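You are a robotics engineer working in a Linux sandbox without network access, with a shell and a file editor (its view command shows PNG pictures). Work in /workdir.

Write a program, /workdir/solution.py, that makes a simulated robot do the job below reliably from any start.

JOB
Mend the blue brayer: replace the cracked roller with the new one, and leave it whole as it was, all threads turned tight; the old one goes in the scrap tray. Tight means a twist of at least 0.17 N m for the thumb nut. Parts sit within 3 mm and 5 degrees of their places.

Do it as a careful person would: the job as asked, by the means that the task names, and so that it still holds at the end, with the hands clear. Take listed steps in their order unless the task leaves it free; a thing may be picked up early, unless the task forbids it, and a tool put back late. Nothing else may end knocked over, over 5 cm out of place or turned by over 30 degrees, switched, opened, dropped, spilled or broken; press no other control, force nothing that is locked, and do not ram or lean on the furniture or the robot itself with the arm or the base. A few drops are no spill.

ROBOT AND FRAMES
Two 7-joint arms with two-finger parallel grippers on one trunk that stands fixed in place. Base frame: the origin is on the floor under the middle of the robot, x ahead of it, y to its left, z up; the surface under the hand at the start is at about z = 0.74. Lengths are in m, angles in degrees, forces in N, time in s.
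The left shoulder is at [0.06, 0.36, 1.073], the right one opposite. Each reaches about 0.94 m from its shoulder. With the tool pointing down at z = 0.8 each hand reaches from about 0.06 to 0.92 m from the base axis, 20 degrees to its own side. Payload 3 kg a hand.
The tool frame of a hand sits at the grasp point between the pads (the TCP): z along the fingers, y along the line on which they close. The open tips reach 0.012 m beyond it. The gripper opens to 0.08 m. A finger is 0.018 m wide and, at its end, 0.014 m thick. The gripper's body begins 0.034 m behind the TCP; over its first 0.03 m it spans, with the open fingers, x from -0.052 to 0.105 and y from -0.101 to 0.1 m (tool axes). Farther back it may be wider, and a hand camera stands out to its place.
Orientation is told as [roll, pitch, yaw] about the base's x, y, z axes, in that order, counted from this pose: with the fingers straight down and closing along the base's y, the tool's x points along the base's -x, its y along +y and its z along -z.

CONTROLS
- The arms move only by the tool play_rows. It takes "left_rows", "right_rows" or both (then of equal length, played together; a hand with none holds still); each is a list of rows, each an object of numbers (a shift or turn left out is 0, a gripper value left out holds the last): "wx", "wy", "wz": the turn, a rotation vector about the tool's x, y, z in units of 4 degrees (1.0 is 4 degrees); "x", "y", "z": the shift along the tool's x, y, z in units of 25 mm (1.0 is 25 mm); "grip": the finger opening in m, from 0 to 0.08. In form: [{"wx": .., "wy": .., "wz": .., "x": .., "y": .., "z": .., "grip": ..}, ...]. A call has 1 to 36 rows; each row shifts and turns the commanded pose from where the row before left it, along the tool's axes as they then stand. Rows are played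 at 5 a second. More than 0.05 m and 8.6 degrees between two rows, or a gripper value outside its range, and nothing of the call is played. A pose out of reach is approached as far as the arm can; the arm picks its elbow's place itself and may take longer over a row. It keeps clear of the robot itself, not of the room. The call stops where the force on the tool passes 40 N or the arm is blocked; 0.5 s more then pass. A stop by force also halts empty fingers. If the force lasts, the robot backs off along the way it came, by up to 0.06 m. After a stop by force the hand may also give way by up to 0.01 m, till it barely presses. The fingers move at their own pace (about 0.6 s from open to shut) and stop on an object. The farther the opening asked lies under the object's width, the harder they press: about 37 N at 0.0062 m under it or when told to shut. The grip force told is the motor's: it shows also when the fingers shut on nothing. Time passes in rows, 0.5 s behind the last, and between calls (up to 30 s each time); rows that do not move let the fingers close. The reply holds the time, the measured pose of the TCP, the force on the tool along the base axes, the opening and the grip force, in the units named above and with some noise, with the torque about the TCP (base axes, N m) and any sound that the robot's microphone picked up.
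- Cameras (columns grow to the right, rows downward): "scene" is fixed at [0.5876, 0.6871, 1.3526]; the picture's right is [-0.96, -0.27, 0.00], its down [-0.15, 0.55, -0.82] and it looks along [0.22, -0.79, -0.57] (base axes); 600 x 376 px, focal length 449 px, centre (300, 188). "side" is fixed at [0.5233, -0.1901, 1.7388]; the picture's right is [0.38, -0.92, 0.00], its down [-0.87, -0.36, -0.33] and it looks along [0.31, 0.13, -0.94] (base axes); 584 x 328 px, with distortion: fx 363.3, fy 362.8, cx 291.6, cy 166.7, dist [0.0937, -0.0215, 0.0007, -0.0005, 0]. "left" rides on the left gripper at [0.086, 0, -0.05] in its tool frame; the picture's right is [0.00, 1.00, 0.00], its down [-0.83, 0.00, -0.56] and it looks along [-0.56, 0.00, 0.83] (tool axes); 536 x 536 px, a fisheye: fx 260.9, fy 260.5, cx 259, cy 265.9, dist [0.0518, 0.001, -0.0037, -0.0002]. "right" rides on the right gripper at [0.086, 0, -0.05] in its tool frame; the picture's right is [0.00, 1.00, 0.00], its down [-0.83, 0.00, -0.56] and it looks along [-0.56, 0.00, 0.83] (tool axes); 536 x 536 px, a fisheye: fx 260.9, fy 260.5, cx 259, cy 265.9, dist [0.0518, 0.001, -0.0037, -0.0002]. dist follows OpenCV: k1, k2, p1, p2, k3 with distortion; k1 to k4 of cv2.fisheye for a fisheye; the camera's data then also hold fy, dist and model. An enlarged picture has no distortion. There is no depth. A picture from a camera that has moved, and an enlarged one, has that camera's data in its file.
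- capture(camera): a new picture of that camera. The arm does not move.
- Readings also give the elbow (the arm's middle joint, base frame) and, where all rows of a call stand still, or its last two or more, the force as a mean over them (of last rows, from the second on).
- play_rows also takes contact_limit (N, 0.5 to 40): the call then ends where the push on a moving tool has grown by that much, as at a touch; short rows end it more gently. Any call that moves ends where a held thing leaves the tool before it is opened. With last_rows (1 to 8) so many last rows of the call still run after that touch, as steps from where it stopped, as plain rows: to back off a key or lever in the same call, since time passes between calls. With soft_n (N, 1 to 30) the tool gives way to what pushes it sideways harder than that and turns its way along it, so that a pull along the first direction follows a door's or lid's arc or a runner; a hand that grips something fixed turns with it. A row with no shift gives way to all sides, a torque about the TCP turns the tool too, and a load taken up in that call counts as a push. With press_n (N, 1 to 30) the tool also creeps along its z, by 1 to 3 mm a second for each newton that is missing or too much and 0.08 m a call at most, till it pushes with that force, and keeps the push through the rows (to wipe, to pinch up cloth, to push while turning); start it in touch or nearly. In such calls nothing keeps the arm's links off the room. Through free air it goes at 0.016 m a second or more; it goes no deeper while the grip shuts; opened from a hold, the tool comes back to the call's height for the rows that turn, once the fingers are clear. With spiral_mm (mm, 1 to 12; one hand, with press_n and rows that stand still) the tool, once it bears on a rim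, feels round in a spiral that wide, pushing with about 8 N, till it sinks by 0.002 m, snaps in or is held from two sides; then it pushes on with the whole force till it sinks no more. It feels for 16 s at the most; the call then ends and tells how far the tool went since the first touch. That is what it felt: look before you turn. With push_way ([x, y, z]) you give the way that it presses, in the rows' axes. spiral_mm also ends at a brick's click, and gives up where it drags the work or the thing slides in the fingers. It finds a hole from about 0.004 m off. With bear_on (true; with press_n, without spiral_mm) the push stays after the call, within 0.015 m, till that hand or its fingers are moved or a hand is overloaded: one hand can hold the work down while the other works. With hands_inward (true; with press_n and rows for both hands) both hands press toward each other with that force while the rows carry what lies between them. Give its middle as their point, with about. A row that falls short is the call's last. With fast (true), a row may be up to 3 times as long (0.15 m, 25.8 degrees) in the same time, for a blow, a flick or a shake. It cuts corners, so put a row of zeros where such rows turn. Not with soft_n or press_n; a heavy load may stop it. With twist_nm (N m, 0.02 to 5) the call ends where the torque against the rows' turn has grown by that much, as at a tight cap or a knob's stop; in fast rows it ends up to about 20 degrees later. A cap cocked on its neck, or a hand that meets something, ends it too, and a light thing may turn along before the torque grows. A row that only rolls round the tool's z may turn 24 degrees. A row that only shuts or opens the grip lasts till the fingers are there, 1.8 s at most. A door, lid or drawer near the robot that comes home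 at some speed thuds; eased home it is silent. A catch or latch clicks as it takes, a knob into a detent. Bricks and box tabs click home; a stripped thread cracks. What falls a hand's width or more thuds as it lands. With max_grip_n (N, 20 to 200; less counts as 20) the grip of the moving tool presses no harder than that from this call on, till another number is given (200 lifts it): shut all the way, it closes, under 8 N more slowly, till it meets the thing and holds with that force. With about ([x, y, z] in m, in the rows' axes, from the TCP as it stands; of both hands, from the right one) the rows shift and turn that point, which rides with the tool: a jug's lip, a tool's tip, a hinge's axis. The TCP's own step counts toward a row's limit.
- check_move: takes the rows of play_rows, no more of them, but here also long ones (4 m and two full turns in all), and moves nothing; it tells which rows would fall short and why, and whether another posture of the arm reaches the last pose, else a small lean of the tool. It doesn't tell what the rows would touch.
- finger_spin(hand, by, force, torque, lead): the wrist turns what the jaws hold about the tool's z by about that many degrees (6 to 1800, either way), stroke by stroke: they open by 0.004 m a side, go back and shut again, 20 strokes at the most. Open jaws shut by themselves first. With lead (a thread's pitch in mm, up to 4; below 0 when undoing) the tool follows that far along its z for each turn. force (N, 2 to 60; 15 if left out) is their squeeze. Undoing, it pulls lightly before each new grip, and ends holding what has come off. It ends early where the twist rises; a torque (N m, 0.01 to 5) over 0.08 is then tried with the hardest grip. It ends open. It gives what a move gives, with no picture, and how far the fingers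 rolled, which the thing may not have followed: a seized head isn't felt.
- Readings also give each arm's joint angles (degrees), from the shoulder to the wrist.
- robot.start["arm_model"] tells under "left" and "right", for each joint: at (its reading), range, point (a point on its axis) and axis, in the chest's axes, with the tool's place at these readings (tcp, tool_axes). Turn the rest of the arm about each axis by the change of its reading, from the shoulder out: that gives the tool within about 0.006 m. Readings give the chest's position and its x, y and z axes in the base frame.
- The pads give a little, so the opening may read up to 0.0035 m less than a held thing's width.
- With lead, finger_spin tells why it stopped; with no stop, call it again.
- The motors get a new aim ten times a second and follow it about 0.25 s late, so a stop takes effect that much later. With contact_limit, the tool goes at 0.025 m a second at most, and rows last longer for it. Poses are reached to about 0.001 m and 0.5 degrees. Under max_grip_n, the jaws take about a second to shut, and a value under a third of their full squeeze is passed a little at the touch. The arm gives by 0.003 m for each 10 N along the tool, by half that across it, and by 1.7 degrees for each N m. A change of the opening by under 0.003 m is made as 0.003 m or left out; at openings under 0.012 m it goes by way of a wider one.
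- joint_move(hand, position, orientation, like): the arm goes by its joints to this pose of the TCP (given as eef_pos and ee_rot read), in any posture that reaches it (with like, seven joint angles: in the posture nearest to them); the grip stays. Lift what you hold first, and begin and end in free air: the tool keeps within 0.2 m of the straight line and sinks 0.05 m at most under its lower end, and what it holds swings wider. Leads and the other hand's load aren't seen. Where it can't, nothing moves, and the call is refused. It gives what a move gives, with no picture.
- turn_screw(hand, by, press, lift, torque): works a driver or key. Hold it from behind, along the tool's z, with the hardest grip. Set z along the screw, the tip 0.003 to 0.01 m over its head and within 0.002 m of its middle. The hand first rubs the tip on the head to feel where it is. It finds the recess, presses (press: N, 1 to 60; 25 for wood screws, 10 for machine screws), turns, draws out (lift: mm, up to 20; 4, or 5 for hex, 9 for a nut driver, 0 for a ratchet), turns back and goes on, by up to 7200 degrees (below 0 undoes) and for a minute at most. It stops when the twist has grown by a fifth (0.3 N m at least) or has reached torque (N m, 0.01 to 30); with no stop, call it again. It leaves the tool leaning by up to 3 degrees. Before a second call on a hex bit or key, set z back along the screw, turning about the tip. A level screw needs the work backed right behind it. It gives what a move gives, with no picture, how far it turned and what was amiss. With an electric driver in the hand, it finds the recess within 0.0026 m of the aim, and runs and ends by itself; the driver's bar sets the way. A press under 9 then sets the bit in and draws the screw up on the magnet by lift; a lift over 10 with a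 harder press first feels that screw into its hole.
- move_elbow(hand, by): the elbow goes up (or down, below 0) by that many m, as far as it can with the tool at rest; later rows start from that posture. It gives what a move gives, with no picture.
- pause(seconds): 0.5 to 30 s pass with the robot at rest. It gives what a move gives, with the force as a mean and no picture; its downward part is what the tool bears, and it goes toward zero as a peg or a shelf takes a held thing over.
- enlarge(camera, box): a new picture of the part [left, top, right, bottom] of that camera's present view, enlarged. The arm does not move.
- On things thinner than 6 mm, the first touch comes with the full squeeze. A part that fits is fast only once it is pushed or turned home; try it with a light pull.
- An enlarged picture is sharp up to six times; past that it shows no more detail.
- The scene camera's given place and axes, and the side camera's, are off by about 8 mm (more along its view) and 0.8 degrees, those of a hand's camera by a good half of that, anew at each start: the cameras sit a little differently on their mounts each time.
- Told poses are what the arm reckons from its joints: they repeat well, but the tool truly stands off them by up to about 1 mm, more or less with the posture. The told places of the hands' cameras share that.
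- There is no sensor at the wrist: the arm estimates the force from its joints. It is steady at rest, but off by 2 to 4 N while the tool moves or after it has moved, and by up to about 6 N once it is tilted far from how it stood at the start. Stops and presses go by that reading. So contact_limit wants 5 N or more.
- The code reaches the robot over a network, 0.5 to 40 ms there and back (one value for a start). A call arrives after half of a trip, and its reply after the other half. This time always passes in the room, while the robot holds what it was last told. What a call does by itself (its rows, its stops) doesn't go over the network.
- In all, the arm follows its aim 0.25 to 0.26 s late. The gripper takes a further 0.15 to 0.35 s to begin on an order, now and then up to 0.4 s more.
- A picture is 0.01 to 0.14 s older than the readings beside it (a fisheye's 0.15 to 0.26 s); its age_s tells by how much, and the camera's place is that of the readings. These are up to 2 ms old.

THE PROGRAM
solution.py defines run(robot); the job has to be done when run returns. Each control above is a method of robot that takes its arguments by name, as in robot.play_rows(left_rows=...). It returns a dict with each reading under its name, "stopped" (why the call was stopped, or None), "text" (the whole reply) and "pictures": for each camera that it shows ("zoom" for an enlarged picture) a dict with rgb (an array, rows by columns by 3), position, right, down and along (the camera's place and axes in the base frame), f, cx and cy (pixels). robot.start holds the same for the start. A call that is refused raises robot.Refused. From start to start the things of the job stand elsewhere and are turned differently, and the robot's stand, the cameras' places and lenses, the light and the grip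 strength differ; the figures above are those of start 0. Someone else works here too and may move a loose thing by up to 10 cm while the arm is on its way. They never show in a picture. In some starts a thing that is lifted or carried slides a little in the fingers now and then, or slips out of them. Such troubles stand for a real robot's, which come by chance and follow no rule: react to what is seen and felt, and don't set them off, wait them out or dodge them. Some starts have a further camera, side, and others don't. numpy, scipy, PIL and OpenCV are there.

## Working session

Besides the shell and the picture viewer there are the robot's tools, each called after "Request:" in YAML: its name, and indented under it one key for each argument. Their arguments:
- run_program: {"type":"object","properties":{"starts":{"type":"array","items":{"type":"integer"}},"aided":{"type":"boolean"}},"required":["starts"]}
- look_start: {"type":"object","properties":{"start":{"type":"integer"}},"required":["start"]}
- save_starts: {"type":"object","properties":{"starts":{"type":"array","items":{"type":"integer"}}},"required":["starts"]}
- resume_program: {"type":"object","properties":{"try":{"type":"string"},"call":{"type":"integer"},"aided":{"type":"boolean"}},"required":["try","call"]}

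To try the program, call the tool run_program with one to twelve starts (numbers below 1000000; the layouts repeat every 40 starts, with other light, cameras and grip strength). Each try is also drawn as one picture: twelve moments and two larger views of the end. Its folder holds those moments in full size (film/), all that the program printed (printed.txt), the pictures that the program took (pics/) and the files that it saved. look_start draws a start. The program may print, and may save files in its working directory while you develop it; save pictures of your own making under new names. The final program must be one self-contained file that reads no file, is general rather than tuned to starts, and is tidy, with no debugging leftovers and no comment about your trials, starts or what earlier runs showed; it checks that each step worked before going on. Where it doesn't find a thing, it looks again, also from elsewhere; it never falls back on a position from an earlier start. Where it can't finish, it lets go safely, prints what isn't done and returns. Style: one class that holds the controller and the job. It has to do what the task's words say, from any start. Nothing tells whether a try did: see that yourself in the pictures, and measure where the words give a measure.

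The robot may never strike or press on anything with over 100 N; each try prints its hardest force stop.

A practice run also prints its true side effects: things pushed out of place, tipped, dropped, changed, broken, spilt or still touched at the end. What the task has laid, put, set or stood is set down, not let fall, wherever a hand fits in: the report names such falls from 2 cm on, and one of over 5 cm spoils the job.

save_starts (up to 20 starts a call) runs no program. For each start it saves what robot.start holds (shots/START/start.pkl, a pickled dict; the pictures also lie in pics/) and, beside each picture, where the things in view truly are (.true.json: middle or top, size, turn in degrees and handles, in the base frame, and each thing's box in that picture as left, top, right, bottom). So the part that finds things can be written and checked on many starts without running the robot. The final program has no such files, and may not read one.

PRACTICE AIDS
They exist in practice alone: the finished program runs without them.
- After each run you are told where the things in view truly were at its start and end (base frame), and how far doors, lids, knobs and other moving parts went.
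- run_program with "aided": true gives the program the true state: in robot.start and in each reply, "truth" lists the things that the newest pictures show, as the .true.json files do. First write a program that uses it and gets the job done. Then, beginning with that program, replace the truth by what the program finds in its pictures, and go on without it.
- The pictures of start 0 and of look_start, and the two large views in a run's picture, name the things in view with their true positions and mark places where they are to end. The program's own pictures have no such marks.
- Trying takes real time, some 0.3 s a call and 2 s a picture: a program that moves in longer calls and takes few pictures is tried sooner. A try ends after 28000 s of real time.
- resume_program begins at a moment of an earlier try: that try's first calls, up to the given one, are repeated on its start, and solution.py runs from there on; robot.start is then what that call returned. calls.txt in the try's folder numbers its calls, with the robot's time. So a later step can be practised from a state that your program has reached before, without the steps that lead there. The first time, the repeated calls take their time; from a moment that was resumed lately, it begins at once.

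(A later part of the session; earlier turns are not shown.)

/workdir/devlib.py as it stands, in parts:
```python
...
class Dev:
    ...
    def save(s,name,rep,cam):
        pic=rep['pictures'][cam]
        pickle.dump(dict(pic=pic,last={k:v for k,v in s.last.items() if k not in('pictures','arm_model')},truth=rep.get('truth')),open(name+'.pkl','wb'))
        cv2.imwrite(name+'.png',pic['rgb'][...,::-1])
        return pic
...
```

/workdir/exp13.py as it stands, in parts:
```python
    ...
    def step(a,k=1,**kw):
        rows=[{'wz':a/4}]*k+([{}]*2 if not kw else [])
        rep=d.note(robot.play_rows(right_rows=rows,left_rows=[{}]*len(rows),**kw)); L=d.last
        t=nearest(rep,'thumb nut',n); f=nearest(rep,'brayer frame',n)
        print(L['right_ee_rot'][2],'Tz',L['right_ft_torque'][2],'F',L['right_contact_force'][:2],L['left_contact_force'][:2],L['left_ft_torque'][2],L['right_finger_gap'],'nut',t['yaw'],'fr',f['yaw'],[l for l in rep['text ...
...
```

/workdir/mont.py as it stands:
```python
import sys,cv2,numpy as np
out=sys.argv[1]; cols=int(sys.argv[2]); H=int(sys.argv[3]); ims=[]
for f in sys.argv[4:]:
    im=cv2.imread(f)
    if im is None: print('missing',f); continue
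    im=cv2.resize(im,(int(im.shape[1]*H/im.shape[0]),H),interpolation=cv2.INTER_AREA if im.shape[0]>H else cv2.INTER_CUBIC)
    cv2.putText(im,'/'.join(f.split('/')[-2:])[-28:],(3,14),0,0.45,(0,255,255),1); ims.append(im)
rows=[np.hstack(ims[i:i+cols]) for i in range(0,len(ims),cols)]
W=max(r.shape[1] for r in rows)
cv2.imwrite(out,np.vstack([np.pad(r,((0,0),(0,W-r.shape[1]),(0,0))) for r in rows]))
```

```bash
cd /workdir && python3 mont.py view/m1.png 3 536 runs/013_start6/oldheld.png runs/013_start6/oldheldz.png runs/013_start6/oldheld1z.png runs/013_start6/new0z.png runs/013_start6/new1z.png runs/013_start6/cradle0z.png runs/011_start6/held0z.png runs/011_start6/parked0z.png runs/012_start6/keeperparkedz.png; python3 -c "
import pickle
d=pickle.load(open('runs/013_start6/cradle1z.pkl','rb'))
for t in d['truth']: print(t)
d=pickle.load(open('runs/013_start6/empty3.pkl','rb'))
for t in d['truth']: print(t)
"
```

```text
{'name': 'brayer frame', 'centre': [0.622, -0.102, 0.766], 'size': [0.13, 0.2, 0.052], 'yaw': 3.0, 'tilt': 0, 'foot_top_z': [0.74, 0.792]}
{'name': 'new roller', 'centre': [0.775, -0.205, 0.762], 'size': [0.128, 0.043, 0.043], 'yaw': -131.0, 'tilt': 0, 'foot_top_z': [0.74, 0.783]}
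{'name': 'keeper plate', 'centre': [0.621, -0.482, 0.75], 'size': [0.13, 0.069, 0.02], 'yaw': 1.0, 'tilt': 0, 'foot_top_z': [0.74, 0.76]}
{'name': 'thumb nut', 'centre': [0.57, -0.29, 0.748], 'size': [0.025, 0.025, 0.016], 'yaw': -163.0, 'tilt': 0, 'foot_top_z': [0.74, 0.756]}
{'name': 'thumb nut', 'centre': [0.569, -0.339, 0.748], 'size': [0.025, 0.025, 0.016], 'yaw': 165.0, 'tilt': 0, 'foot_top_z': [0.74, 0.756]}
{'name': 'cracked roller', 'centre': [0.789, -0.079, 0.762], 'size': [0.128, 0.043, 0.043], 'yaw': 60.0, 'tilt': 0, 'foot_top_z': [0.74, 0.783]}
{'name': 'scrap', 'top': [0.71, 0.2, 0.744], 'size': [0.114, 0.174], 'yaw': -87.0}
{'name': 'roller cradle', 'centre': [0.71, -0.34, 0.758], 'size': [0.13, 0.126, 0.036], 'yaw': 0.0, 'tilt': 0, 'foot_top_z': [0.74, 0.776]}
{'name': 'scrap tray', 'centre': [0.71, 0.2, 0.755], 'size': [0.12, 0.18, 0.03], 'yaw': -87.0, 'tilt': 0, 'foot_top_z': [0.74, 0.77]}
{'name': 'leaflet', 'centre': [0.985, -0.052, 0.873], 'size': [0.42, 0.193, 0.265], 'yaw': -95.0, 'tilt': 0, 'foot_top_z': [0.74, 1.005]}
{'name': 'brayer frame', 'centre': [0.622, -0.102, 0.766], 'size': [0.13, 0.2, 0.052], 'yaw': 3.0, 'tilt': 0, 'foot_top_z': [0.74, 0.792]}
{'name': 'new roller', 'centre': [0.775, -0.205, 0.762], 'size': [0.128, 0.043, 0.043], 'yaw': -131.0, 'tilt': 0, 'foot_top_z': [0.74, 0.783]}
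{'name': 'keeper plate', 'centre': [0.621, -0.482, 0.75], 'size': [0.13, 0.069, 0.02], 'yaw': 1.0, 'tilt': 0, 'foot_top_z': [0.74, 0.76]}
{'name': 'thumb nut', 'centre': [0.57, -0.29, 0.748], 'size': [0.025, 0.025, 0.016], 'yaw': -163.0, 'tilt': 0, 'foot_top_z': [0.74, 0.756]}
{'name': 'thumb nut', 'centre': [0.569, -0.339, 0.748], 'size': [0.025, 0.025, 0.016], 'yaw': 165.0, 'tilt': 0, 'foot_top_z': [0.74, 0.756]}
{'name': 'cracked roller', 'centre': [0.789, -0.079, 0.762], 'size': [0.128, 0.043, 0.043], 'yaw': 60.0, 'tilt': 0, 'foot_top_z': [0.74, 0.783]}
{'name': 'scrap', 'top': [0.71, 0.2, 0.744], 'size': [0.114, 0.174], 'yaw': -87.0}
{'name': 'roller cradle', 'centre': [0.71, -0.34, 0.758], 'size': [0.13, 0.126, 0.036], 'yaw': 0.0, 'tilt': 0, 'foot_top_z': [0.74, 0.776]}
{'name': 'scrap tray', 'centre': [0.71, 0.2, 0.755], 'size': [0.12, 0.18, 0.03], 'yaw': -87.0, 'tilt': 0, 'foot_top_z': [0.74, 0.77]}
{'name': 'leaflet', 'centre': [0.985, -0.052, 0.873], 'size': [0.42, 0.193, 0.265], 'yaw': -95.0, 'tilt': 0, 'foot_top_z': [0.74, 1.005]}
```

View /workdir/view/m1.png

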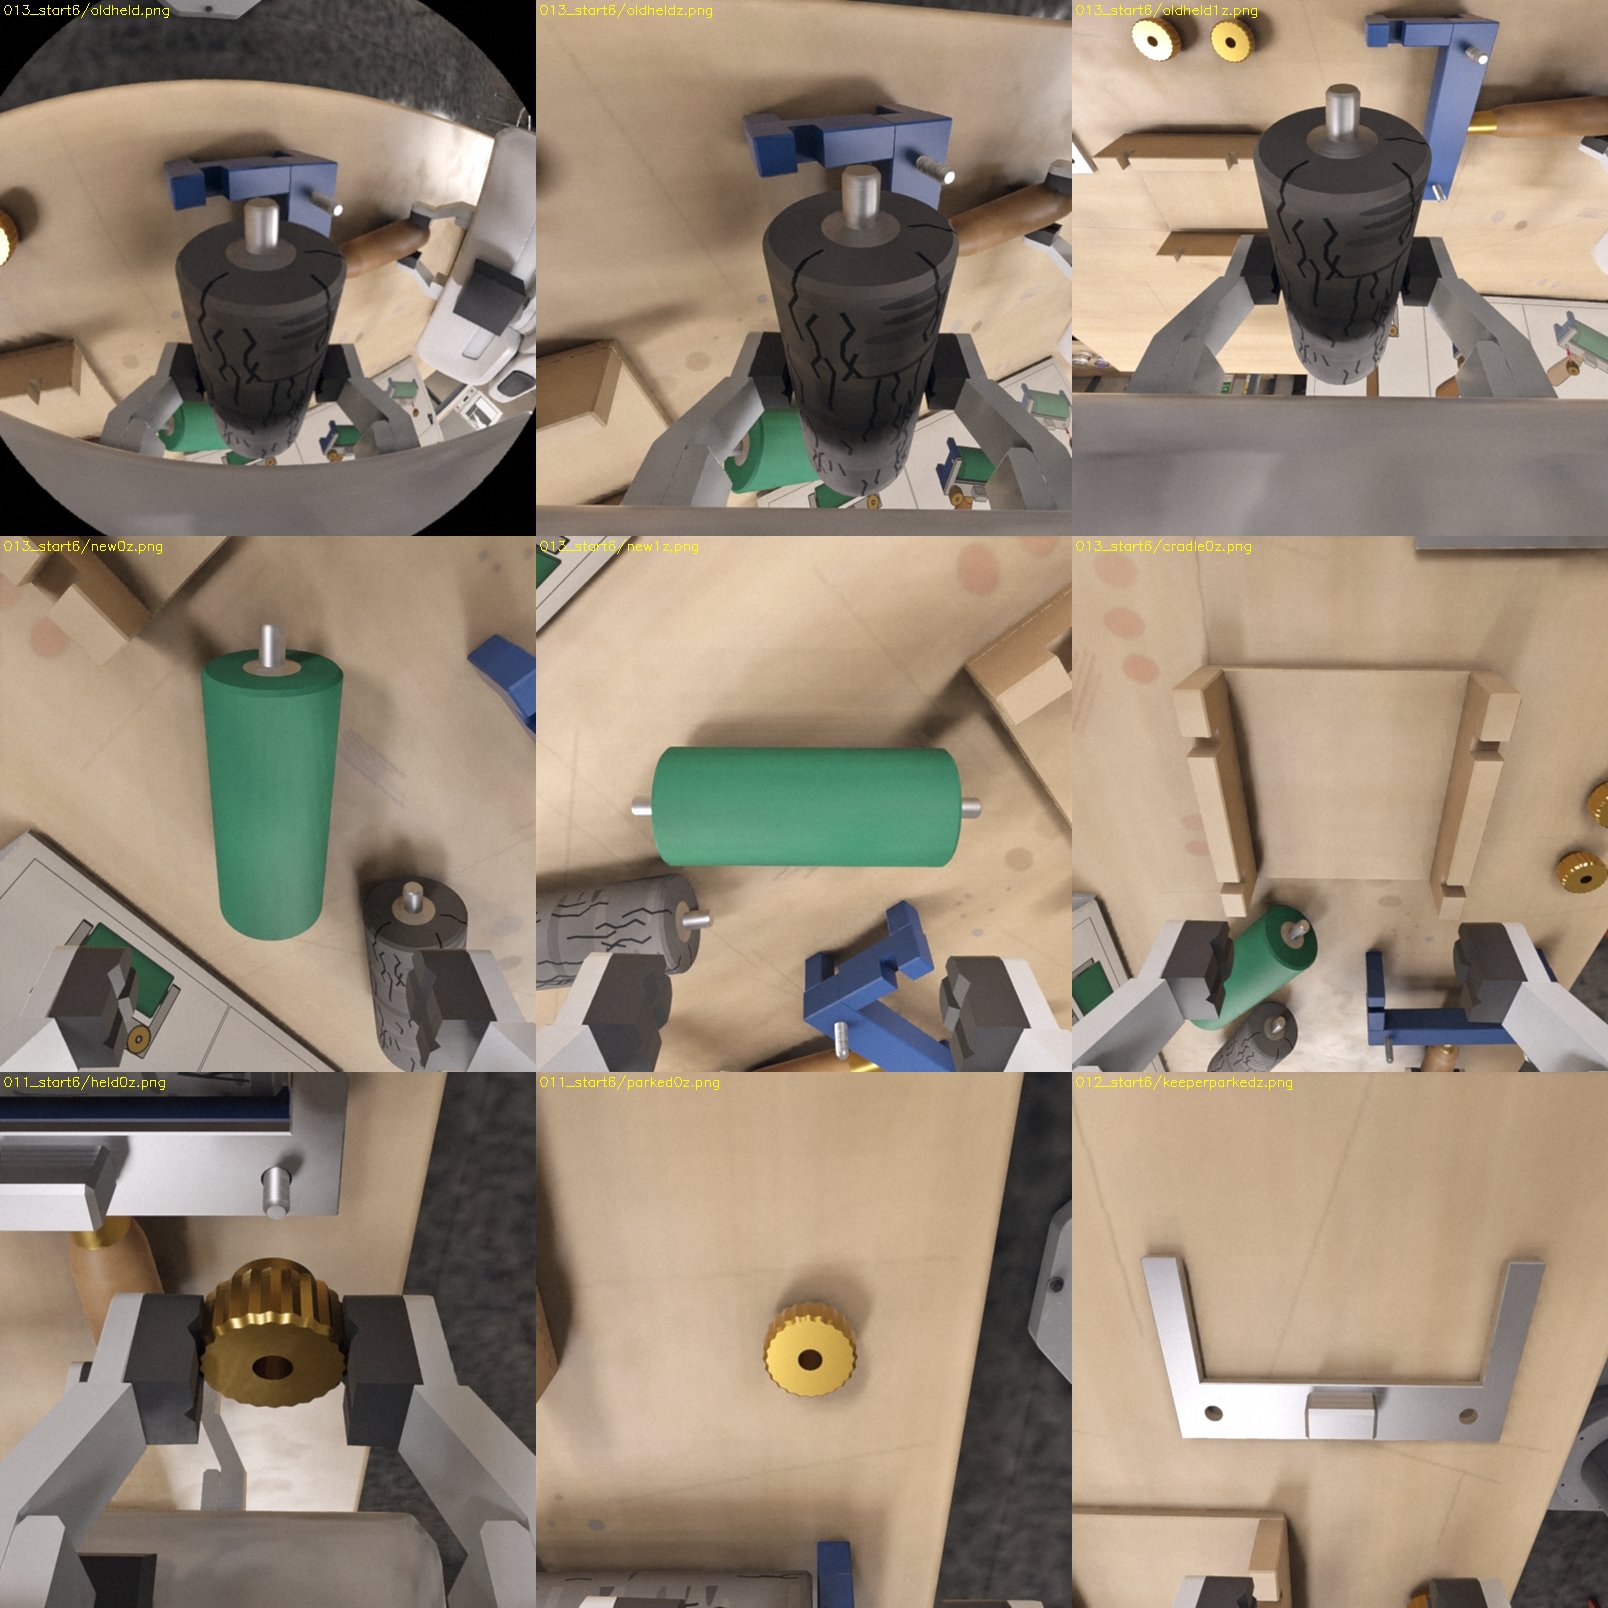

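```bash
cd /workdir && mkdir -p src && cat > src/geo.py <<'EOF'
import math
from types import SimpleNamespace

import cv2
import numpy as np
from scipy.spatial.transform import Rotation

TABLE = 0.74
DOWN = np.diag([-1.0, 1.0, -1.0])       # tool axes when roll, pitch and yaw are all zero


# ---------------------------------------------------------------- poses (4 x 4 matrices)

def pose(position=(0, 0, 0), axes=np.eye(3)):
    out = np.eye(4)
    out[:3, :3], out[:3, 3] = axes, position
    return out


def turn(axis, degrees):
    return pose(axes=Rotation.from_euler(axis, degrees, degrees=True).as_matrix())


def flat(x, y, yaw, z=TABLE):
    return pose((x, y, z)) @ turn("z", yaw)


def inverse(a):
    return pose(-a[:3, :3].T @ a[:3, 3], a[:3, :3].T)


def moved(a, shift):
    return pose(shift) @ a


def carry(a, points):
    return np.asarray(points, float) @ a[:3, :3].T + a[:3, 3]


def nudge(a, step):
    """The pose shifted and turned along its own axes (three lengths, a rotation vector)."""
    return a @ pose(step[:3], Rotation.from_rotvec(step[3:]).as_matrix())


def offset(a, b):
    """The step that nudge needs to get from a to b."""
    d = inverse(a) @ b
    return np.r_[d[:3, 3], Rotation.from_matrix(d[:3, :3]).as_rotvec()]


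def yaw_of(a):
    return math.degrees(math.atan2(a[1, 0], a[0, 0]))


def wrap(degrees):
    return (degrees + 180) % 360 - 180


# ---------------------------------------------------------------- shapes made of boxes and rods

def box(x0, x1, y0, y1, z0, z1, axis=None):
    lo, hi = np.minimum([x0, y0, z0], [x1, y1, z1]), np.maximum([x0, y0, z0], [x1, y1, z1])
    return SimpleNamespace(mid=(lo + hi) / 2000, half=(hi - lo) / 2000, axis=axis)


def rod(axis, start, end, radius, a=0.0, b=0.0):
    """A cylinder along the axis 0, 1 or 2; a and b are its other two coordinates."""
    spans = [(a - radius, a + radius), (b - radius, b + radius)]
    spans.insert(axis, (start, end))
    return box(*spans[0], *spans[1], *spans[2], axis=axis)


def distance(solids, points):
    """Signed distance from each point to the nearest solid."""
    best = np.full(points.shape[:-1], np.inf)
    for s in solids:
        rel = np.abs(points - s.mid)
        if s.axis is None:
            gaps = rel - s.half
        else:
            i, j = (s.axis + 1) % 3, (s.axis + 2) % 3
            gaps = np.stack([rel[..., s.axis] - s.half[s.axis], np.hypot(rel[..., i], rel[..., j]) - s.half[i]], -1)
        best = np.minimum(best, np.linalg.norm(np.maximum(gaps, 0), axis=-1) + np.minimum(gaps.max(-1), 0))
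    return best


def hidden(solids, points, eye):
    """Which points have a solid between them and the eye."""
    ray = eye - points
    ray = np.where(np.abs(ray) < 1e-9, 1e-9, ray)
    out = np.zeros(len(points), bool)
    for s in solids:
        rel = points - s.mid
        t0, t1 = (-s.half - rel) / ray, (s.half - rel) / ray
        enter, leave = np.minimum(t0, t1).max(1), np.maximum(t0, t1).min(1)
        if s.axis is not None:
            across = [(s.axis + 1) % 3, (s.axis + 2) % 3]
            p, d = rel[:, across], ray[:, across]
            a, b = (d * d).sum(1), (p * d).sum(1)
            disc = b * b - a * ((p * p).sum(1) - s.half[across[0]] ** 2)
            root = np.sqrt(np.maximum(disc, 0))
            enter, leave = np.maximum(enter, (-b - root) / a), np.minimum(leave, (-b + root) / a)
        out |= (leave > np.maximum(enter, 0)) & (enter < 1)
    return out


def rim(s, side, pitch):
    """Points round one end of a rod, with the two directions that lead out of it there."""
    i, j = (s.axis + 1) % 3, (s.axis + 2) % 3
    angles = np.linspace(0, 2 * np.pi, max(12, int(2 * np.pi * s.half[i] / pitch)), endpoint=False)
    radial = np.outer(np.cos(angles), np.eye(3)[i]) + np.outer(np.sin(angles), np.eye(3)[j])
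    axial = np.tile(side * np.eye(3)[s.axis], (len(angles), 1))
    return s.mid + radial * s.half[i] + axial * s.half[s.axis], radial, axial


def along(s, axis, pitch):
    count = max(1, round(2 * s.half[axis] / pitch))
    return s.mid + np.outer((np.arange(count) + 0.5) / count * 2 - 1, np.eye(3)[axis] * s.half[axis])


def shape(solids, holes=(), pitch=0.0025):
    """A rigid part: its solids, and points along its sharp outer edges and round its holes' mouths."""
    edges = []
    for s in solids:
        if s.axis is not None:
            edges += [rim(s, side, pitch) for side in (-1, 1)]
            continue
        for axis in range(3):
            line = along(s, axis, pitch)
            for a, b in ((-1, -1), (-1, 1), (1, -1), (1, 1)):
                n1, n2 = a * np.eye(3)[(axis + 1) % 3], b * np.eye(3)[(axis + 2) % 3]
                edges.append((line + (n1 + n2) * s.half, np.tile(n1, (len(line), 1)), np.tile(n2, (len(line), 1))))
    points, n1, n2 = (np.concatenate(c) for c in zip(*edges))
    free = np.all([distance(solids, points + 3e-4 * n) > 0 for n in (n1 + n2, n1 - n2, n2 - n1)], axis=0)
    edges = [(points[free], n1[free], n2[free])] + [rim(s, side, pitch / 2) for s in holes for side in (-1, 1)]
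    points, n1, n2 = (np.concatenate(c) for c in zip(*edges))
    return SimpleNamespace(solids=solids, points=points, tangents=np.cross(n1, n2), outward=n1 + n2, pitch=pitch)


def outline(part, eye):
    """The edge and silhouette points of a part that an eye (in the part's axes) can see, with tangents."""
    groups = [(part.points, part.tangents, part.outward)]
    for s in part.solids:
        if s.axis is None:
            continue
        axial = np.eye(3)[s.axis]
        to_eye = (eye - s.mid) * (1 - axial)
        span, radius = np.linalg.norm(to_eye), s.half[(s.axis + 1) % 3]
        if span > 1.5 * radius:
            line = along(s, s.axis, part.pitch)
            for side in (-1, 1):
                n = (radius * to_eye + side * math.sqrt(span ** 2 - radius ** 2) * np.cross(axial, to_eye)) / span ** 2
                groups.append((line + radius * n, np.tile(axial, (len(line), 1)), np.tile(n, (len(line), 1))))
    points, tangents, outward = (np.concatenate(c) for c in zip(*groups))
    seen = ~hidden(part.solids, points + 1.5e-4 * outward, eye)
    return points[seen], tangents[seen]


# ---------------------------------------------------------------- pictures

def project(lens, points):
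    """Pixels of points given in the camera's axes (right, down, along)."""
    x, y, z = points[..., 0], points[..., 1], points[..., 2]
    if lens.get("model") == "fisheye":
        r = np.hypot(x, y) + 1e-12
        angle = np.arctan2(r, z)
        scale = angle * np.polyval([*lens["dist"][::-1], 1], angle ** 2) / r
    else:
        scale = 1 / np.maximum(z, 1e-4)
    return np.stack([lens["cx"] + lens["f"] * x * scale, lens["cy"] + lens.get("fy", lens["f"]) * y * scale], -1)


def sample(image, pixels):
    grid = pixels.reshape(-1, pixels.shape[-2], 2).astype(np.float32)
    out = cv2.remap(image, grid, None, cv2.INTER_LINEAR, borderMode=cv2.BORDER_REPLICATE)
    return out.reshape(*pixels.shape[:-1], *image.shape[2:])
EOF
cat > src/dbg.py <<'EOF'
import pickle,sys
import numpy as np, cv2
from geo import *
def load(path,hand='right'):
    d=pickle.load(open(path,'rb')); pic=d['pic']; L=d['last']
    tool=pose(L[hand+'_eef_pos'],Rotation.from_euler('xyz',L[hand+'_ee_rot'],degrees=True).as_matrix()@DOWN)
    return pic,tool,L[hand+'_finger_gap'],d['truth']
def campose(pic): return pose(pic['position'],np.c_[pic['right'],pic['down'],pic['along']])
EOF
cd src && python3 -c "
from dbg import *
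for n in ['empty0','empty0z','empty3z']:
    pic,tool,gap,tr=load('../runs/013_start6/%s.pkl'%n)
    print({k:v for k,v in pic.items() if k!='rgb'}); print(np.round(inverse(tool)@campose(pic),5))
"
cd .. && python3 - <<'EOF'
import cv2,numpy as np
ims=[cv2.resize(cv2.imread(f),None,fx=1.6,fy=1.6,interpolation=cv2.INTER_CUBIC) for f in ['runs/013_start6/empty3z.png','runs/003_start0/z6.png']]
cv2.imwrite('view/m1.png',np.hstack(ims))
EOF
```

```text
{'position': array([ 0.6212, -0.2584,  0.9029]), 'right': array([-0.9999, -0.0166, -0.0043]), 'down': array([-0.0161,  0.8263,  0.563 ]), 'along': array([-0.0059,  0.5631, -0.8264]), 'f': 260.9, 'cx': 259.0, 'cy': 265.9, 'fy': 260.5, 'dist': array([ 0.0518,  0.001 , -0.0037, -0.0002]), 'model': 'fisheye', 'age_s': 0.18}
[[ 9.00000e-04 -8.27430e-01 -5.61680e-01  8.61200e-02]
 [ 1.00005e+00  1.80000e-04  1.39000e-03 -2.10000e-04]
 [-9.40000e-04 -5.61570e-01  8.27390e-01 -5.11500e-02]
 [ 0.00000e+00  0.00000e+00  0.00000e+00  1.00000e+00]]
{'position': array([ 0.6212, -0.2584,  0.9029]), 'right': array([-0.9999, -0.0166, -0.0043]), 'down': array([-0.0161,  0.8263,  0.5631]), 'along': array([-0.0059,  0.5631, -0.8264]), 'f': 460.3, 'cx': 267.8, 'cy': 270.0, 'age_s': 0.184}
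[[ 9.00000e-04 -8.27430e-01 -5.61680e-01  8.61200e-02]
 [ 1.00005e+00  1.80000e-04  1.39000e-03 -2.10000e-04]
 [-9.40000e-04 -5.61670e-01  8.27390e-01 -5.11500e-02]
 [ 0.00000e+00  0.00000e+00  0.00000e+00  1.00000e+00]]
{'position': array([ 0.4912, -0.1789,  0.8825]), 'right': array([-0.0887,  0.996 , -0.002 ]), 'down': array([0.651 , 0.0595, 0.7568]), 'along': array([ 0.754 ,  0.0659, -0.6536]), 'f': 459.6, 'cx': 270.3, 'cy': 272.4, 'age_s': 0.158}
[[ 3.3000e-04 -8.2731e-01 -5.6192e-01  8.5890e-02]
 [ 9.9994e-01  4.1000e-04  6.0000e-05  4.7000e-04]
 [ 2.4000e-04 -5.6182e-01  8.2722e-01 -5.1280e-02]
 [ 0.0000e+00  0.0000e+00  0.0000e+00  1.0000e+00]]
```

View /workdir/view/m1.png

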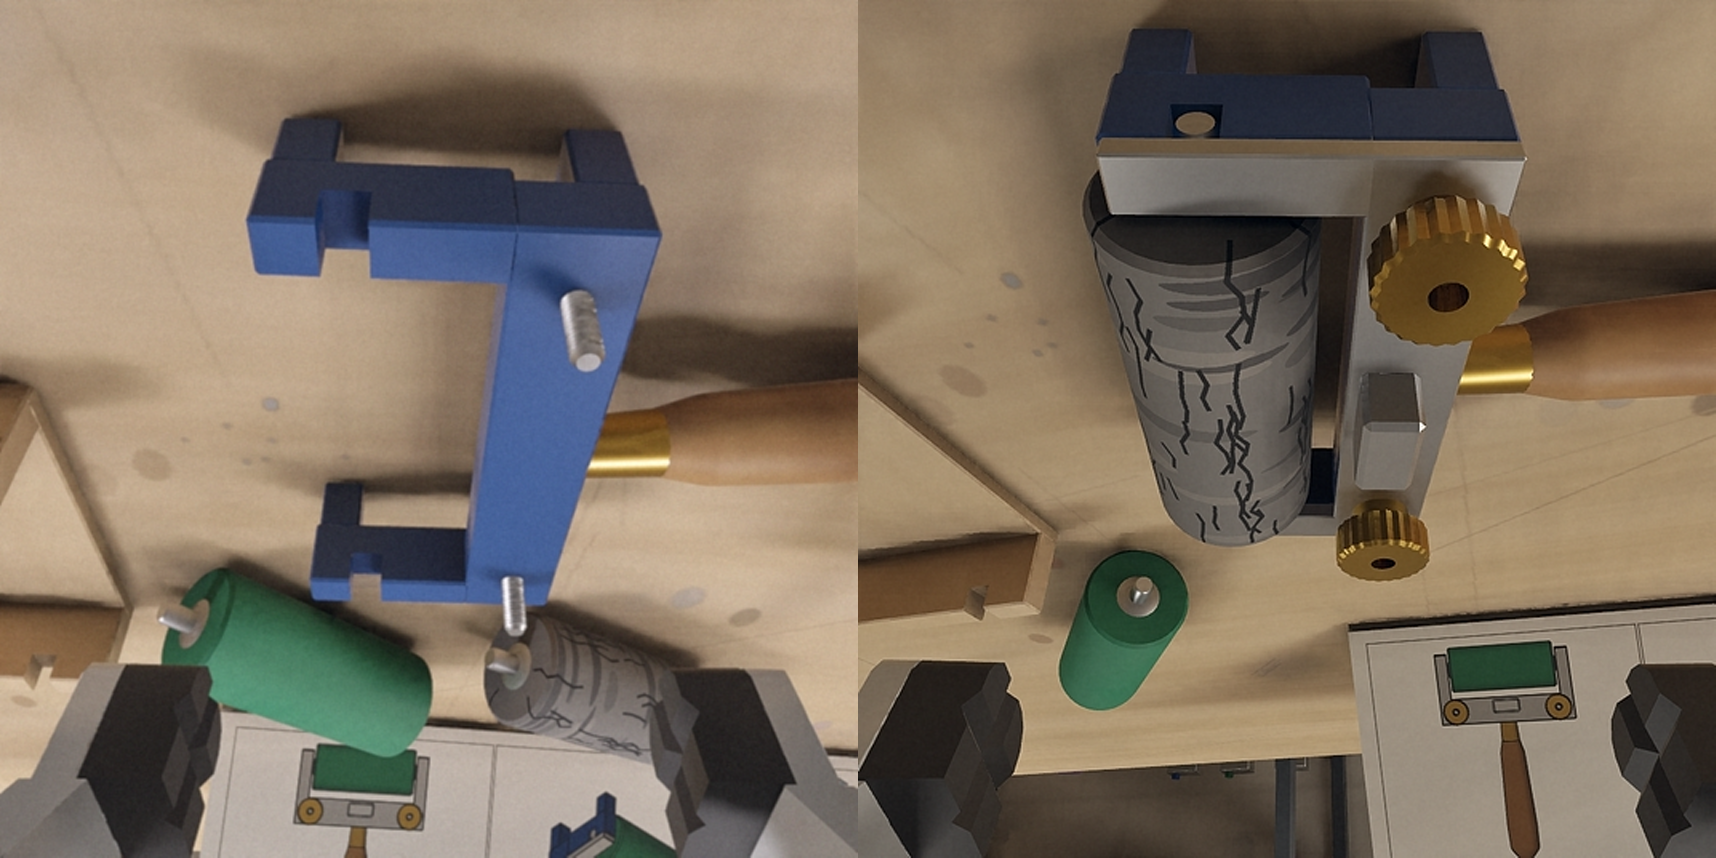

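```bash
cd /workdir/src && python3 - <<'EOF'
from dbg import *
import glob
np.set_printoptions(suppress=True,precision=2,linewidth=200)
ref=None
for f in sorted(glob.glob('../runs/003_start0/v?.pkl'))+sorted(glob.glob('../runs/01[123]_start6/*z.pkl')):
    pic,tool,gap,tr=load(f)
    m=inverse(tool)@campose(pic)
    if ref is None: ref=pose([.086,0,-.05],m[:3,:3])
    o=offset(ref,m)
    print(f[8:].ljust(32),m[:3,3]*1000,np.degrees(o[3:]),'yaw',round(yaw_of(tool@pose(axes=DOWN))),tool[:3,3]*1000)
for s in range(6):
    st=pickle.load(open(f'../shots/{s}/start.pkl','rb'))
    for h in('left','right'):
        tool=pose(st[h+'_eef_pos'],Rotation.from_euler('xyz',st[h+'_ee_rot'],degrees=True).as_matrix()@DOWN)
        m=inverse(tool)@campose(st['pictures'][h]); print(s,h,m[:3,3]*1000,np.degrees(offset(ref,m)[3:]))
EOF
```

```text
003_start0/v0.pkl                [ 86.23  -0.21 -51.05] [0. 0. 0.] yaw -17 [ 759.6 -135.   877.2]
003_start0/v1.pkl                [ 86.23  -0.06 -51.38] [-0.01 -0.01 -0.01] yaw -17 [ 781.4 -143.9  927.9]
003_start0/v2.pkl                [ 86.23   0.06 -51.25] [-0.04 -0.06 -0.01] yaw 73 [ 766.7 -148.1  876. ]
003_start0/v3.pkl                [ 86.    -0.18 -50.93] [ 0.02  0.05 -0.03] yaw 73 [ 756.5 -177.2  868.3]
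003_start0/v4.pkl                [ 85.9   0.2 -51.2] [ 0.1  -0.01 -0.01] yaw -107 [ 772.3 -129.9  876.1]
003_start0/v5.pkl                [ 85.89   0.15 -51.  ] [0.04 0.08 0.03] yaw -107 [ 778.2 -103.8  887.3]
003_start0/v6.pkl                [ 85.71  -0.05 -51.11] [0.05 0.08 0.05] yaw -17 [ 730.8 -126.8  867.6]
011_start6/cal0z.pkl             [ 85.8   -0.05 -51.2 ] [ 0.06 -0.01  0.01] yaw 0 [ 615.4 -157.8  871.6]
011_start6/cal1z.pkl             [ 86.08  -0.22 -50.9 ] [-0.01  0.01  0.04] yaw 90 [ 620.7 -162.3  871.9]
011_start6/cal2z.pkl             [ 86.4    0.09 -51.1 ] [-0.06 -0.03  0.01] yaw -180 [ 623.6 -157.5  870.5]
011_start6/held0z.pkl            [ 85.91  -0.23 -51.65] [0.07 0.04 0.08] yaw 90 [ 570.2 -149.8  830.7]
011_start6/held1z.pkl            [ 86.    -0.15 -51.4 ] [-0.    0.01  0.06] yaw 90 [ 670.1 -147.1  830.1]
011_start6/nonutsz.pkl           [ 86.01  -0.14 -51.  ] [0.05 0.03 0.04] yaw 91 [ 620.8 -169.   860.6]
011_start6/parked0z.pkl          [ 86.11  -0.17 -51.35] [0.05 0.05 0.02] yaw 90 [ 569.5 -289.5  849.9]
011_start6/parked1z.pkl          [ 85.9   -0.15 -51.3 ] [ 0.03 -0.    0.05] yaw 90 [ 569.7 -340.3  849.7]
012_start6/bare0z.pkl            [ 86.22  -0.26 -51.1 ] [0.07 0.   0.04] yaw 91 [ 620.  -166.2  854.8]
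012_start6/bare1z.pkl            [ 86.18   0.01 -51.3 ] [0.08 0.   0.07] yaw 30 [ 622.  -167.1  854. ]
012_start6/bare2z.pkl            [ 86.2    0.04 -51.3 ] [0.04 0.   0.07] yaw 150 [ 618.1 -167.6  853.7]
012_start6/bare3z.pkl            [ 86.22  -0.24 -51.4 ] [0.07 0.   0.06] yaw 91 [ 620.1 -110.   900. ]
012_start6/keeperheldz.pkl       [ 86.13  -0.08 -51.45] [ 0.07 -0.03  0.08] yaw 91 [ 620.3 -148.   824.2]
012_start6/keeperparkedz.pkl     [ 86.03  -0.41 -51.  ] [0.   0.06 0.04] yaw 91 [ 620.  -460.4  839.6]
012_start6/lugz.pkl              [ 86.1   -0.22 -51.35] [-0.02  0.01 -0.01] yaw 91 [ 620.4 -148.1  796.7]
013_start6/cradle0z.pkl          [ 86.    -0.14 -51.1 ] [0.07 0.06 0.03] yaw 90 [ 710.1 -361.2  861.4]
013_start6/cradle1z.pkl          [ 85.95  -0.02 -51.2 ] [0.12 0.02 0.04] yaw 20 [ 690.  -347.   862.5]
013_start6/empty0z.pkl           [ 86.12  -0.21 -51.15] [0.08 0.04 0.03] yaw 91 [ 619.9 -172.2  851.9]
013_start6/empty1z.pkl           [ 86.16   0.02 -51.  ] [0.09 0.01 0.06] yaw 30 [ 616.4 -169.6  851.9]
013_start6/empty2z.pkl           [ 86.07   0.03 -51.35] [ 0.01 -0.    0.08] yaw 150 [ 624.6 -170.4  851.9]
013_start6/empty3z.pkl           [ 85.89   0.47 -51.28] [ 0.06 -0.04  0.02] yaw 5 [ 587.1 -170.9  855.2]
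013_start6/new0z.pkl             [ 86.07  -0.07 -51.25] [0.11 0.07 0.03] yaw 49 [ 768.5 -212.6  851.2]
013_start6/new1z.pkl             [ 86.02  -0.23 -51.25] [0.   0.03 0.03] yaw 139 [ 782.2 -211.2  853.1]
013_start6/oldheld1z.pkl         [ 85.95  -0.13 -51.1 ] [ 0.09 -0.03  0.02] yaw 0 [ 619.3 -220.   880. ]
013_start6/oldheldz.pkl          [ 86.21   0.39 -51.2 ] [0.07 0.01 0.02] yaw 1 [ 620.2 -191.6  816. ]
0 left [ 85.7   0.4 -51.8] [-0.02 -0.01 -0.02]
0 right [ 86.    0.  -50.9] [-0.02  0.   -0.04]
1 left [ 85.    0.4 -52.2] [ 0.06 -0.02 -0.07]
1 right [ 86.12  -0.34 -51.3 ] [ 0.12  0.03 -0.05]
2 left [ 86.4    0.55 -51.1 ] [ 0.09 -0.    0.02]
2 right [ 86.2   0.3 -50.8] [ 0.09 -0.   -0.03]
3 left [ 85.6    0.55 -52.1 ] [ 0.06 -0.08  0.03]
3 right [ 86.1    0.05 -51.2 ] [ 0.09 -0.08  0.05]
4 left [ 85.2  -0.1 -51.4] [0.03 0.05 0.02]
4 right [ 86.2  -0.3 -51.2] [-0.02  0.05  0.07]
5 left [ 86.5  -0.6 -51.5] [ 0.04 -0.14 -0.01]
5 right [ 86.4   -0.05 -51.  ] [ 0.04 -0.08  0.07]
```

```bash
cd /workdir/src && cat > fit.py <<'EOF'
from geo import *


def edge_image(rgb):
    """Brightness and two colour differences, lightly smoothed."""
    mix = np.float32([[0.33, 0.34, 0.33], [1, -1, 0], [0.5, 0.5, -1]])
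    return cv2.GaussianBlur((rgb.astype(np.float32) / 255) ** 0.7 @ mix.T, (0, 0), 0.8)


def edge_field(image, blur, floor):
    """Edge direction at each pixel as (cos, sin) of twice its normal's angle, fading to zero where it is flat."""
    gx, gy = (cv2.Sobel(image, cv2.CV_32F, *d, scale=1 / 8) for d in ((1, 0), (0, 1)))
    xx, yy, xy = (gx * gx).sum(-1), (gy * gy).sum(-1), (gx * gy).sum(-1)
    field = np.dstack([xx - yy, 2 * xy, xx + yy]) / (xx + yy + floor ** 2)[..., None]
    field = cv2.GaussianBlur(field, (0, 0), blur)
    return field[..., :2] / (field[..., 2:] + 0.25)


def in_sight(view, part, place):
    """The part's outline points that this view shows, with their tangents, in the part's axes."""
    points, tangents = outline(part, (inverse(place) @ view.camera)[:3, 3])
    local = carry(inverse(view.camera) @ place, points)
    pixels = project(view.lens, local)
    seen = (local[:, 2] > 0.02) & np.all((pixels > 4) & (pixels < np.array(view.image.shape[1::-1]) - 5), axis=1)
    for solids, at in view.screens:
        seen &= ~hidden(solids, carry(inverse(at) @ place, points), (inverse(at) @ view.camera)[:3, 3])
    return points[seen], tangents[seen]


def normals(view, to_camera, points, tangents):
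    pixels = project(view.lens, carry(to_camera, points))
    way = project(view.lens, carry(to_camera, points + 1e-4 * tangents)) - pixels
    way /= np.linalg.norm(way, axis=1, keepdims=True) + 1e-12
    return pixels, way[:, ::-1] * [1, -1]


def edges_across(view, pixels, normal, reach):
    """For each point, the offsets and strengths of the picture's edges along its normal."""
    steps = np.arange(-reach - 2, reach + 3)
    line = pixels[:, None] + steps[:, None] * normal[:, None]
    side = normal[:, None, ::-1] * [1.5, -1.5]
    before, middle, after = (sample(view.image, line + k * side) for k in (-1, 0, 1))
    profile = (before + middle + after) / 3
    across = np.linalg.norm(profile[:, 2:] - profile[:, :-2], axis=-1) / 2
    lengthwise = np.linalg.norm(after - before, axis=-1)[:, 2:-2] / 3
    a, b, c = across[:, :-2], across[:, 1:-1], across[:, 2:]
    peak = (b > a) & (b >= c) & (b > 2 * lengthwise)
    offsets = steps[2:-2] + np.where(peak, (a - c) / np.where(peak, 2 * (a - 2 * b + c), 1), 0)
    return offsets, peak * b ** 2 / (b ** 2 + 0.015 ** 2)


def fit(views, part, place, slack, spread=0.002, mount_slack=None):
    """Lays the part's outline on the pictures' edges.

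    slack holds the likely errors of the given place (as for nudge), spread the width in m within which edges
    attract at first. With mount_slack, a correction common to the views' cameras is fitted as well.
    Returns the place, the share of the outline that lies on edges, and that correction.
    """
    prior = 1 / np.r_[slack, np.full(6, 1e-9) if mount_slack is None else mount_slack] ** 2
    state = np.zeros(12)
    for stage, width in enumerate(np.geomspace(spread, 0.00025, 12)):
        if stage % 4 == 0:
            shown = [in_sight(v, part, nudge(place, state[:6])) for v in views]
        matrix, vector, support = np.diag(prior), -prior * state, []
        for view, (points, tangents) in zip(views, shown):
            if len(points) < 8:
                continue

            def to_camera(s):
                return inverse(nudge(view.camera, s[6:])) @ nudge(place, s[:6])

            pixels, normal = normals(view, to_camera(state), points, tangents)
            scale = view.lens["f"] / np.linalg.norm(carry(to_camera(state), points), axis=1)
            sigma = np.maximum(width * scale, 0.7)[:, None]
            offsets, strength = edges_across(view, pixels, normal, int(min(2.5 * sigma.max(), 40)) + 1)
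            pull = strength * np.exp(-0.5 * (offsets / sigma) ** 2)
            total = pull.sum(1)
            miss = (pull * offsets).sum(1) / (total + 1e-9)
            weight = total / (total + 0.3) / (3 * sigma[:, 0]) ** 2
            slope = np.zeros((len(points), 12))
            for k in range(6 if mount_slack is None else 12):
                ahead = project(view.lens, carry(to_camera(state + 1e-5 * np.eye(12)[k]), points))
                slope[:, k] = ((ahead - pixels) * normal).sum(1) / 1e-5
            matrix += slope.T @ (slope * weight[:, None])
            vector += slope.T @ (miss * weight)
            support.append((strength * (np.abs(offsets) < 2.2 * sigma)).max(1))
        state += np.linalg.solve(matrix, vector)
    share = float(np.concatenate(support).mean()) if support else 0.0
    return nudge(place, state[:6]), share, nudge(np.eye(4), state[6:])
EOF
cat > parts.py <<'EOF'
from geo import *
def mirrored(x0,x1,*rest): return [box(x0,x1,*rest),box(-x0,-x1,*rest)]
def shifted(solids,by): return [SimpleNamespace(mid=s.mid+np.array(by)/1000,half=s.half,axis=s.axis) for s in solids]
frame=[box(-65,65,-12,12,22,36),*mirrored(51,65,-38,-12,19,36),*mirrored(51,65,-46,-38,19,27.5),*mirrored(51,65,-58,-46,19,36),
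       *mirrored(52,64,-57,-45,0,19),*mirrored(52,64,-1,11,0,22),rod(2,36,52,3,-50,0),rod(2,36,52,3,50,0),
       rod(1,12,28,7,0,28)]
roller=[rod(0,-49,49,21.5),rod(0,-64,64,3)]
keeper=[box(-65,65,-12,12,0,5),*mirrored(52,65,-56.5,-12,0,5),box(-13,13,-7,7,5,20)]
nut=[rod(2,6,16,12.2),rod(2,0,6,8)]
FRAME=shape(frame); ROLLER=shape(roller); KEEPER=shape(keeper,[rod(2,0,5,3.4,-50),rod(2,0,5,3.4,50)]); NUT=shape(nut,[rod(2,0,16,3)],pitch=0.0012)
OPEN=shape(frame+shifted(roller,(0,-42,30.5)))
WHOLE=shape(frame+shifted(roller,(0,-42,30.5))+shifted(keeper,(0,0,36))+shifted(nut,(-50,0,41))+shifted(nut,(50,0,41)),[rod(2,56,57,3,-50),rod(2,56,57,3,50)])
def gripper(gap):
    g=gap*500
    s=[box(-21,21,-102,102,-110,-33),box(-53,-29,-18,18,-83,-45)]
    for k in(-1,1):
        s+=[box(-10,10,k*(g-2),k*(g+16),-12,13),box(-11,11,k*(g+4),k*(g+28),-34,-10)]
    return s
EOF
cat >> dbg.py <<'EOF'
from fit import *
import parts
def mkview(path,hand='right',corr=np.eye(4),screens=()):
    pic,tool,gap,truth=load(path,hand)
    return SimpleNamespace(lens=pic,rgb=pic['rgb'],image=edge_image(pic['rgb']),camera=campose(pic)@corr,screens=[(parts.gripper(gap),tool)]+list(screens),tool=tool,truth=truth)
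def overlay(view,items,k=2,crop=None):
    im=cv2.resize(view.rgb[...,::-1],None,fx=k,fy=k,interpolation=cv2.INTER_CUBIC).copy(); allp=[]
    for part,place in items:
        p,t=in_sight(view,part,place)
        px=project(view.lens,carry(inverse(view.camera)@place,p)); allp.append(px)
        for q in px: cv2.circle(im,tuple(np.round(((q+0.5)*k-0.5)*16).astype(int)),16,(0,0,255),-1,cv2.LINE_AA,4)
    if crop and len(np.concatenate(allp)):
        a=np.concatenate(allp)*k; lo=np.maximum(a.min(0)-crop,0).astype(int); hi=(a.max(0)+crop).astype(int); im=im[lo[1]:hi[1],lo[0]:hi[0]]
    return im
def sheet(name,ims,cols,H=None):
    if H: ims=[cv2.resize(i,None,fx=H/max(i.shape[:2]),fy=H/max(i.shape[:2]),interpolation=cv2.INTER_AREA) for i in ims]
    h=max(i.shape[0] for i in ims); w=max(i.shape[1] for i in ims)
    out=np.zeros((h*math.ceil(len(ims)/cols),w*cols,3),np.uint8)
    for n,i in enumerate(ims): out[n//cols*h:n//cols*h+i.shape[0],n%cols*w:n%cols*w+i.shape[1]]=i
    cv2.imwrite('/workdir/view/'+name,out)
def show(p): return '%s mm  rpy %s'%(np.round(p[:3,3]*1000,2),np.round(Rotation.from_matrix(p[:3,:3]).as_euler('xyz',degrees=True),2))
np.set_printoptions(suppress=True,precision=2,linewidth=200)
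EOF
cat > t1.py <<'EOF'
from dbg import *
from parts import *
import time
vs=[mkview('../runs/013_start6/empty%dz.pkl'%i) for i in range(4)]
p=flat(.622+.042*math.sin(math.radians(3)),-.102-.042,3)
t=time.time()
sl=[.003,.003,1e-5,1e-5,1e-5,.03]; ms=[.005]*3+[.01]*3
p,sc,c=fit(vs,FRAME,p,sl,0.006,ms); print(show(p),sc,show(c),time.time()-t)
for v in vs: v.camera=v.camera@c
p,sc,c2=fit(vs,FRAME,p,sl,0.002,ms); print(show(p),sc,show(c@c2))
for v in vs: v.camera=v.camera@c2
ims=[]
for v in vs:
    q,sc,_=fit([v],FRAME,p,[.003]*3+[.02]*3,0.001); print(show(q),sc)
    ims.append(overlay(v,[(FRAME,q)],2,20))
sheet('m1.png',ims,2)
np.save('corr6.npy',c@c2)
EOF
python3 t1.py
```

```text
[ 624.47 -144.16  740.  ] mm  rpy [-0.    0.    2.63] 0.4897933900356293 [ 0.33  2.   -0.13] mm  rpy [ 0.4  -0.5  -0.23] 0.19303655624389648
[ 624.56 -144.15  740.  ] mm  rpy [-0.    0.    2.49] 0.47405290603637695 [ 0.66  2.05 -0.12] mm  rpy [ 0.41 -0.62 -0.13]
[ 624.6  -144.26  739.88] mm  rpy [-0.25 -0.04  2.46] 0.3573538064956665
[ 624.41 -144.3   739.85] mm  rpy [-0.22  0.08  2.55] 0.5342633724212646
[ 623.84 -143.81  739.25] mm  rpy [0.2  0.97 2.71] 0.5127085447311401
[ 624.67 -144.07  739.96] mm  rpy [-0.18  0.06  2.53] 0.536238431930542
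```

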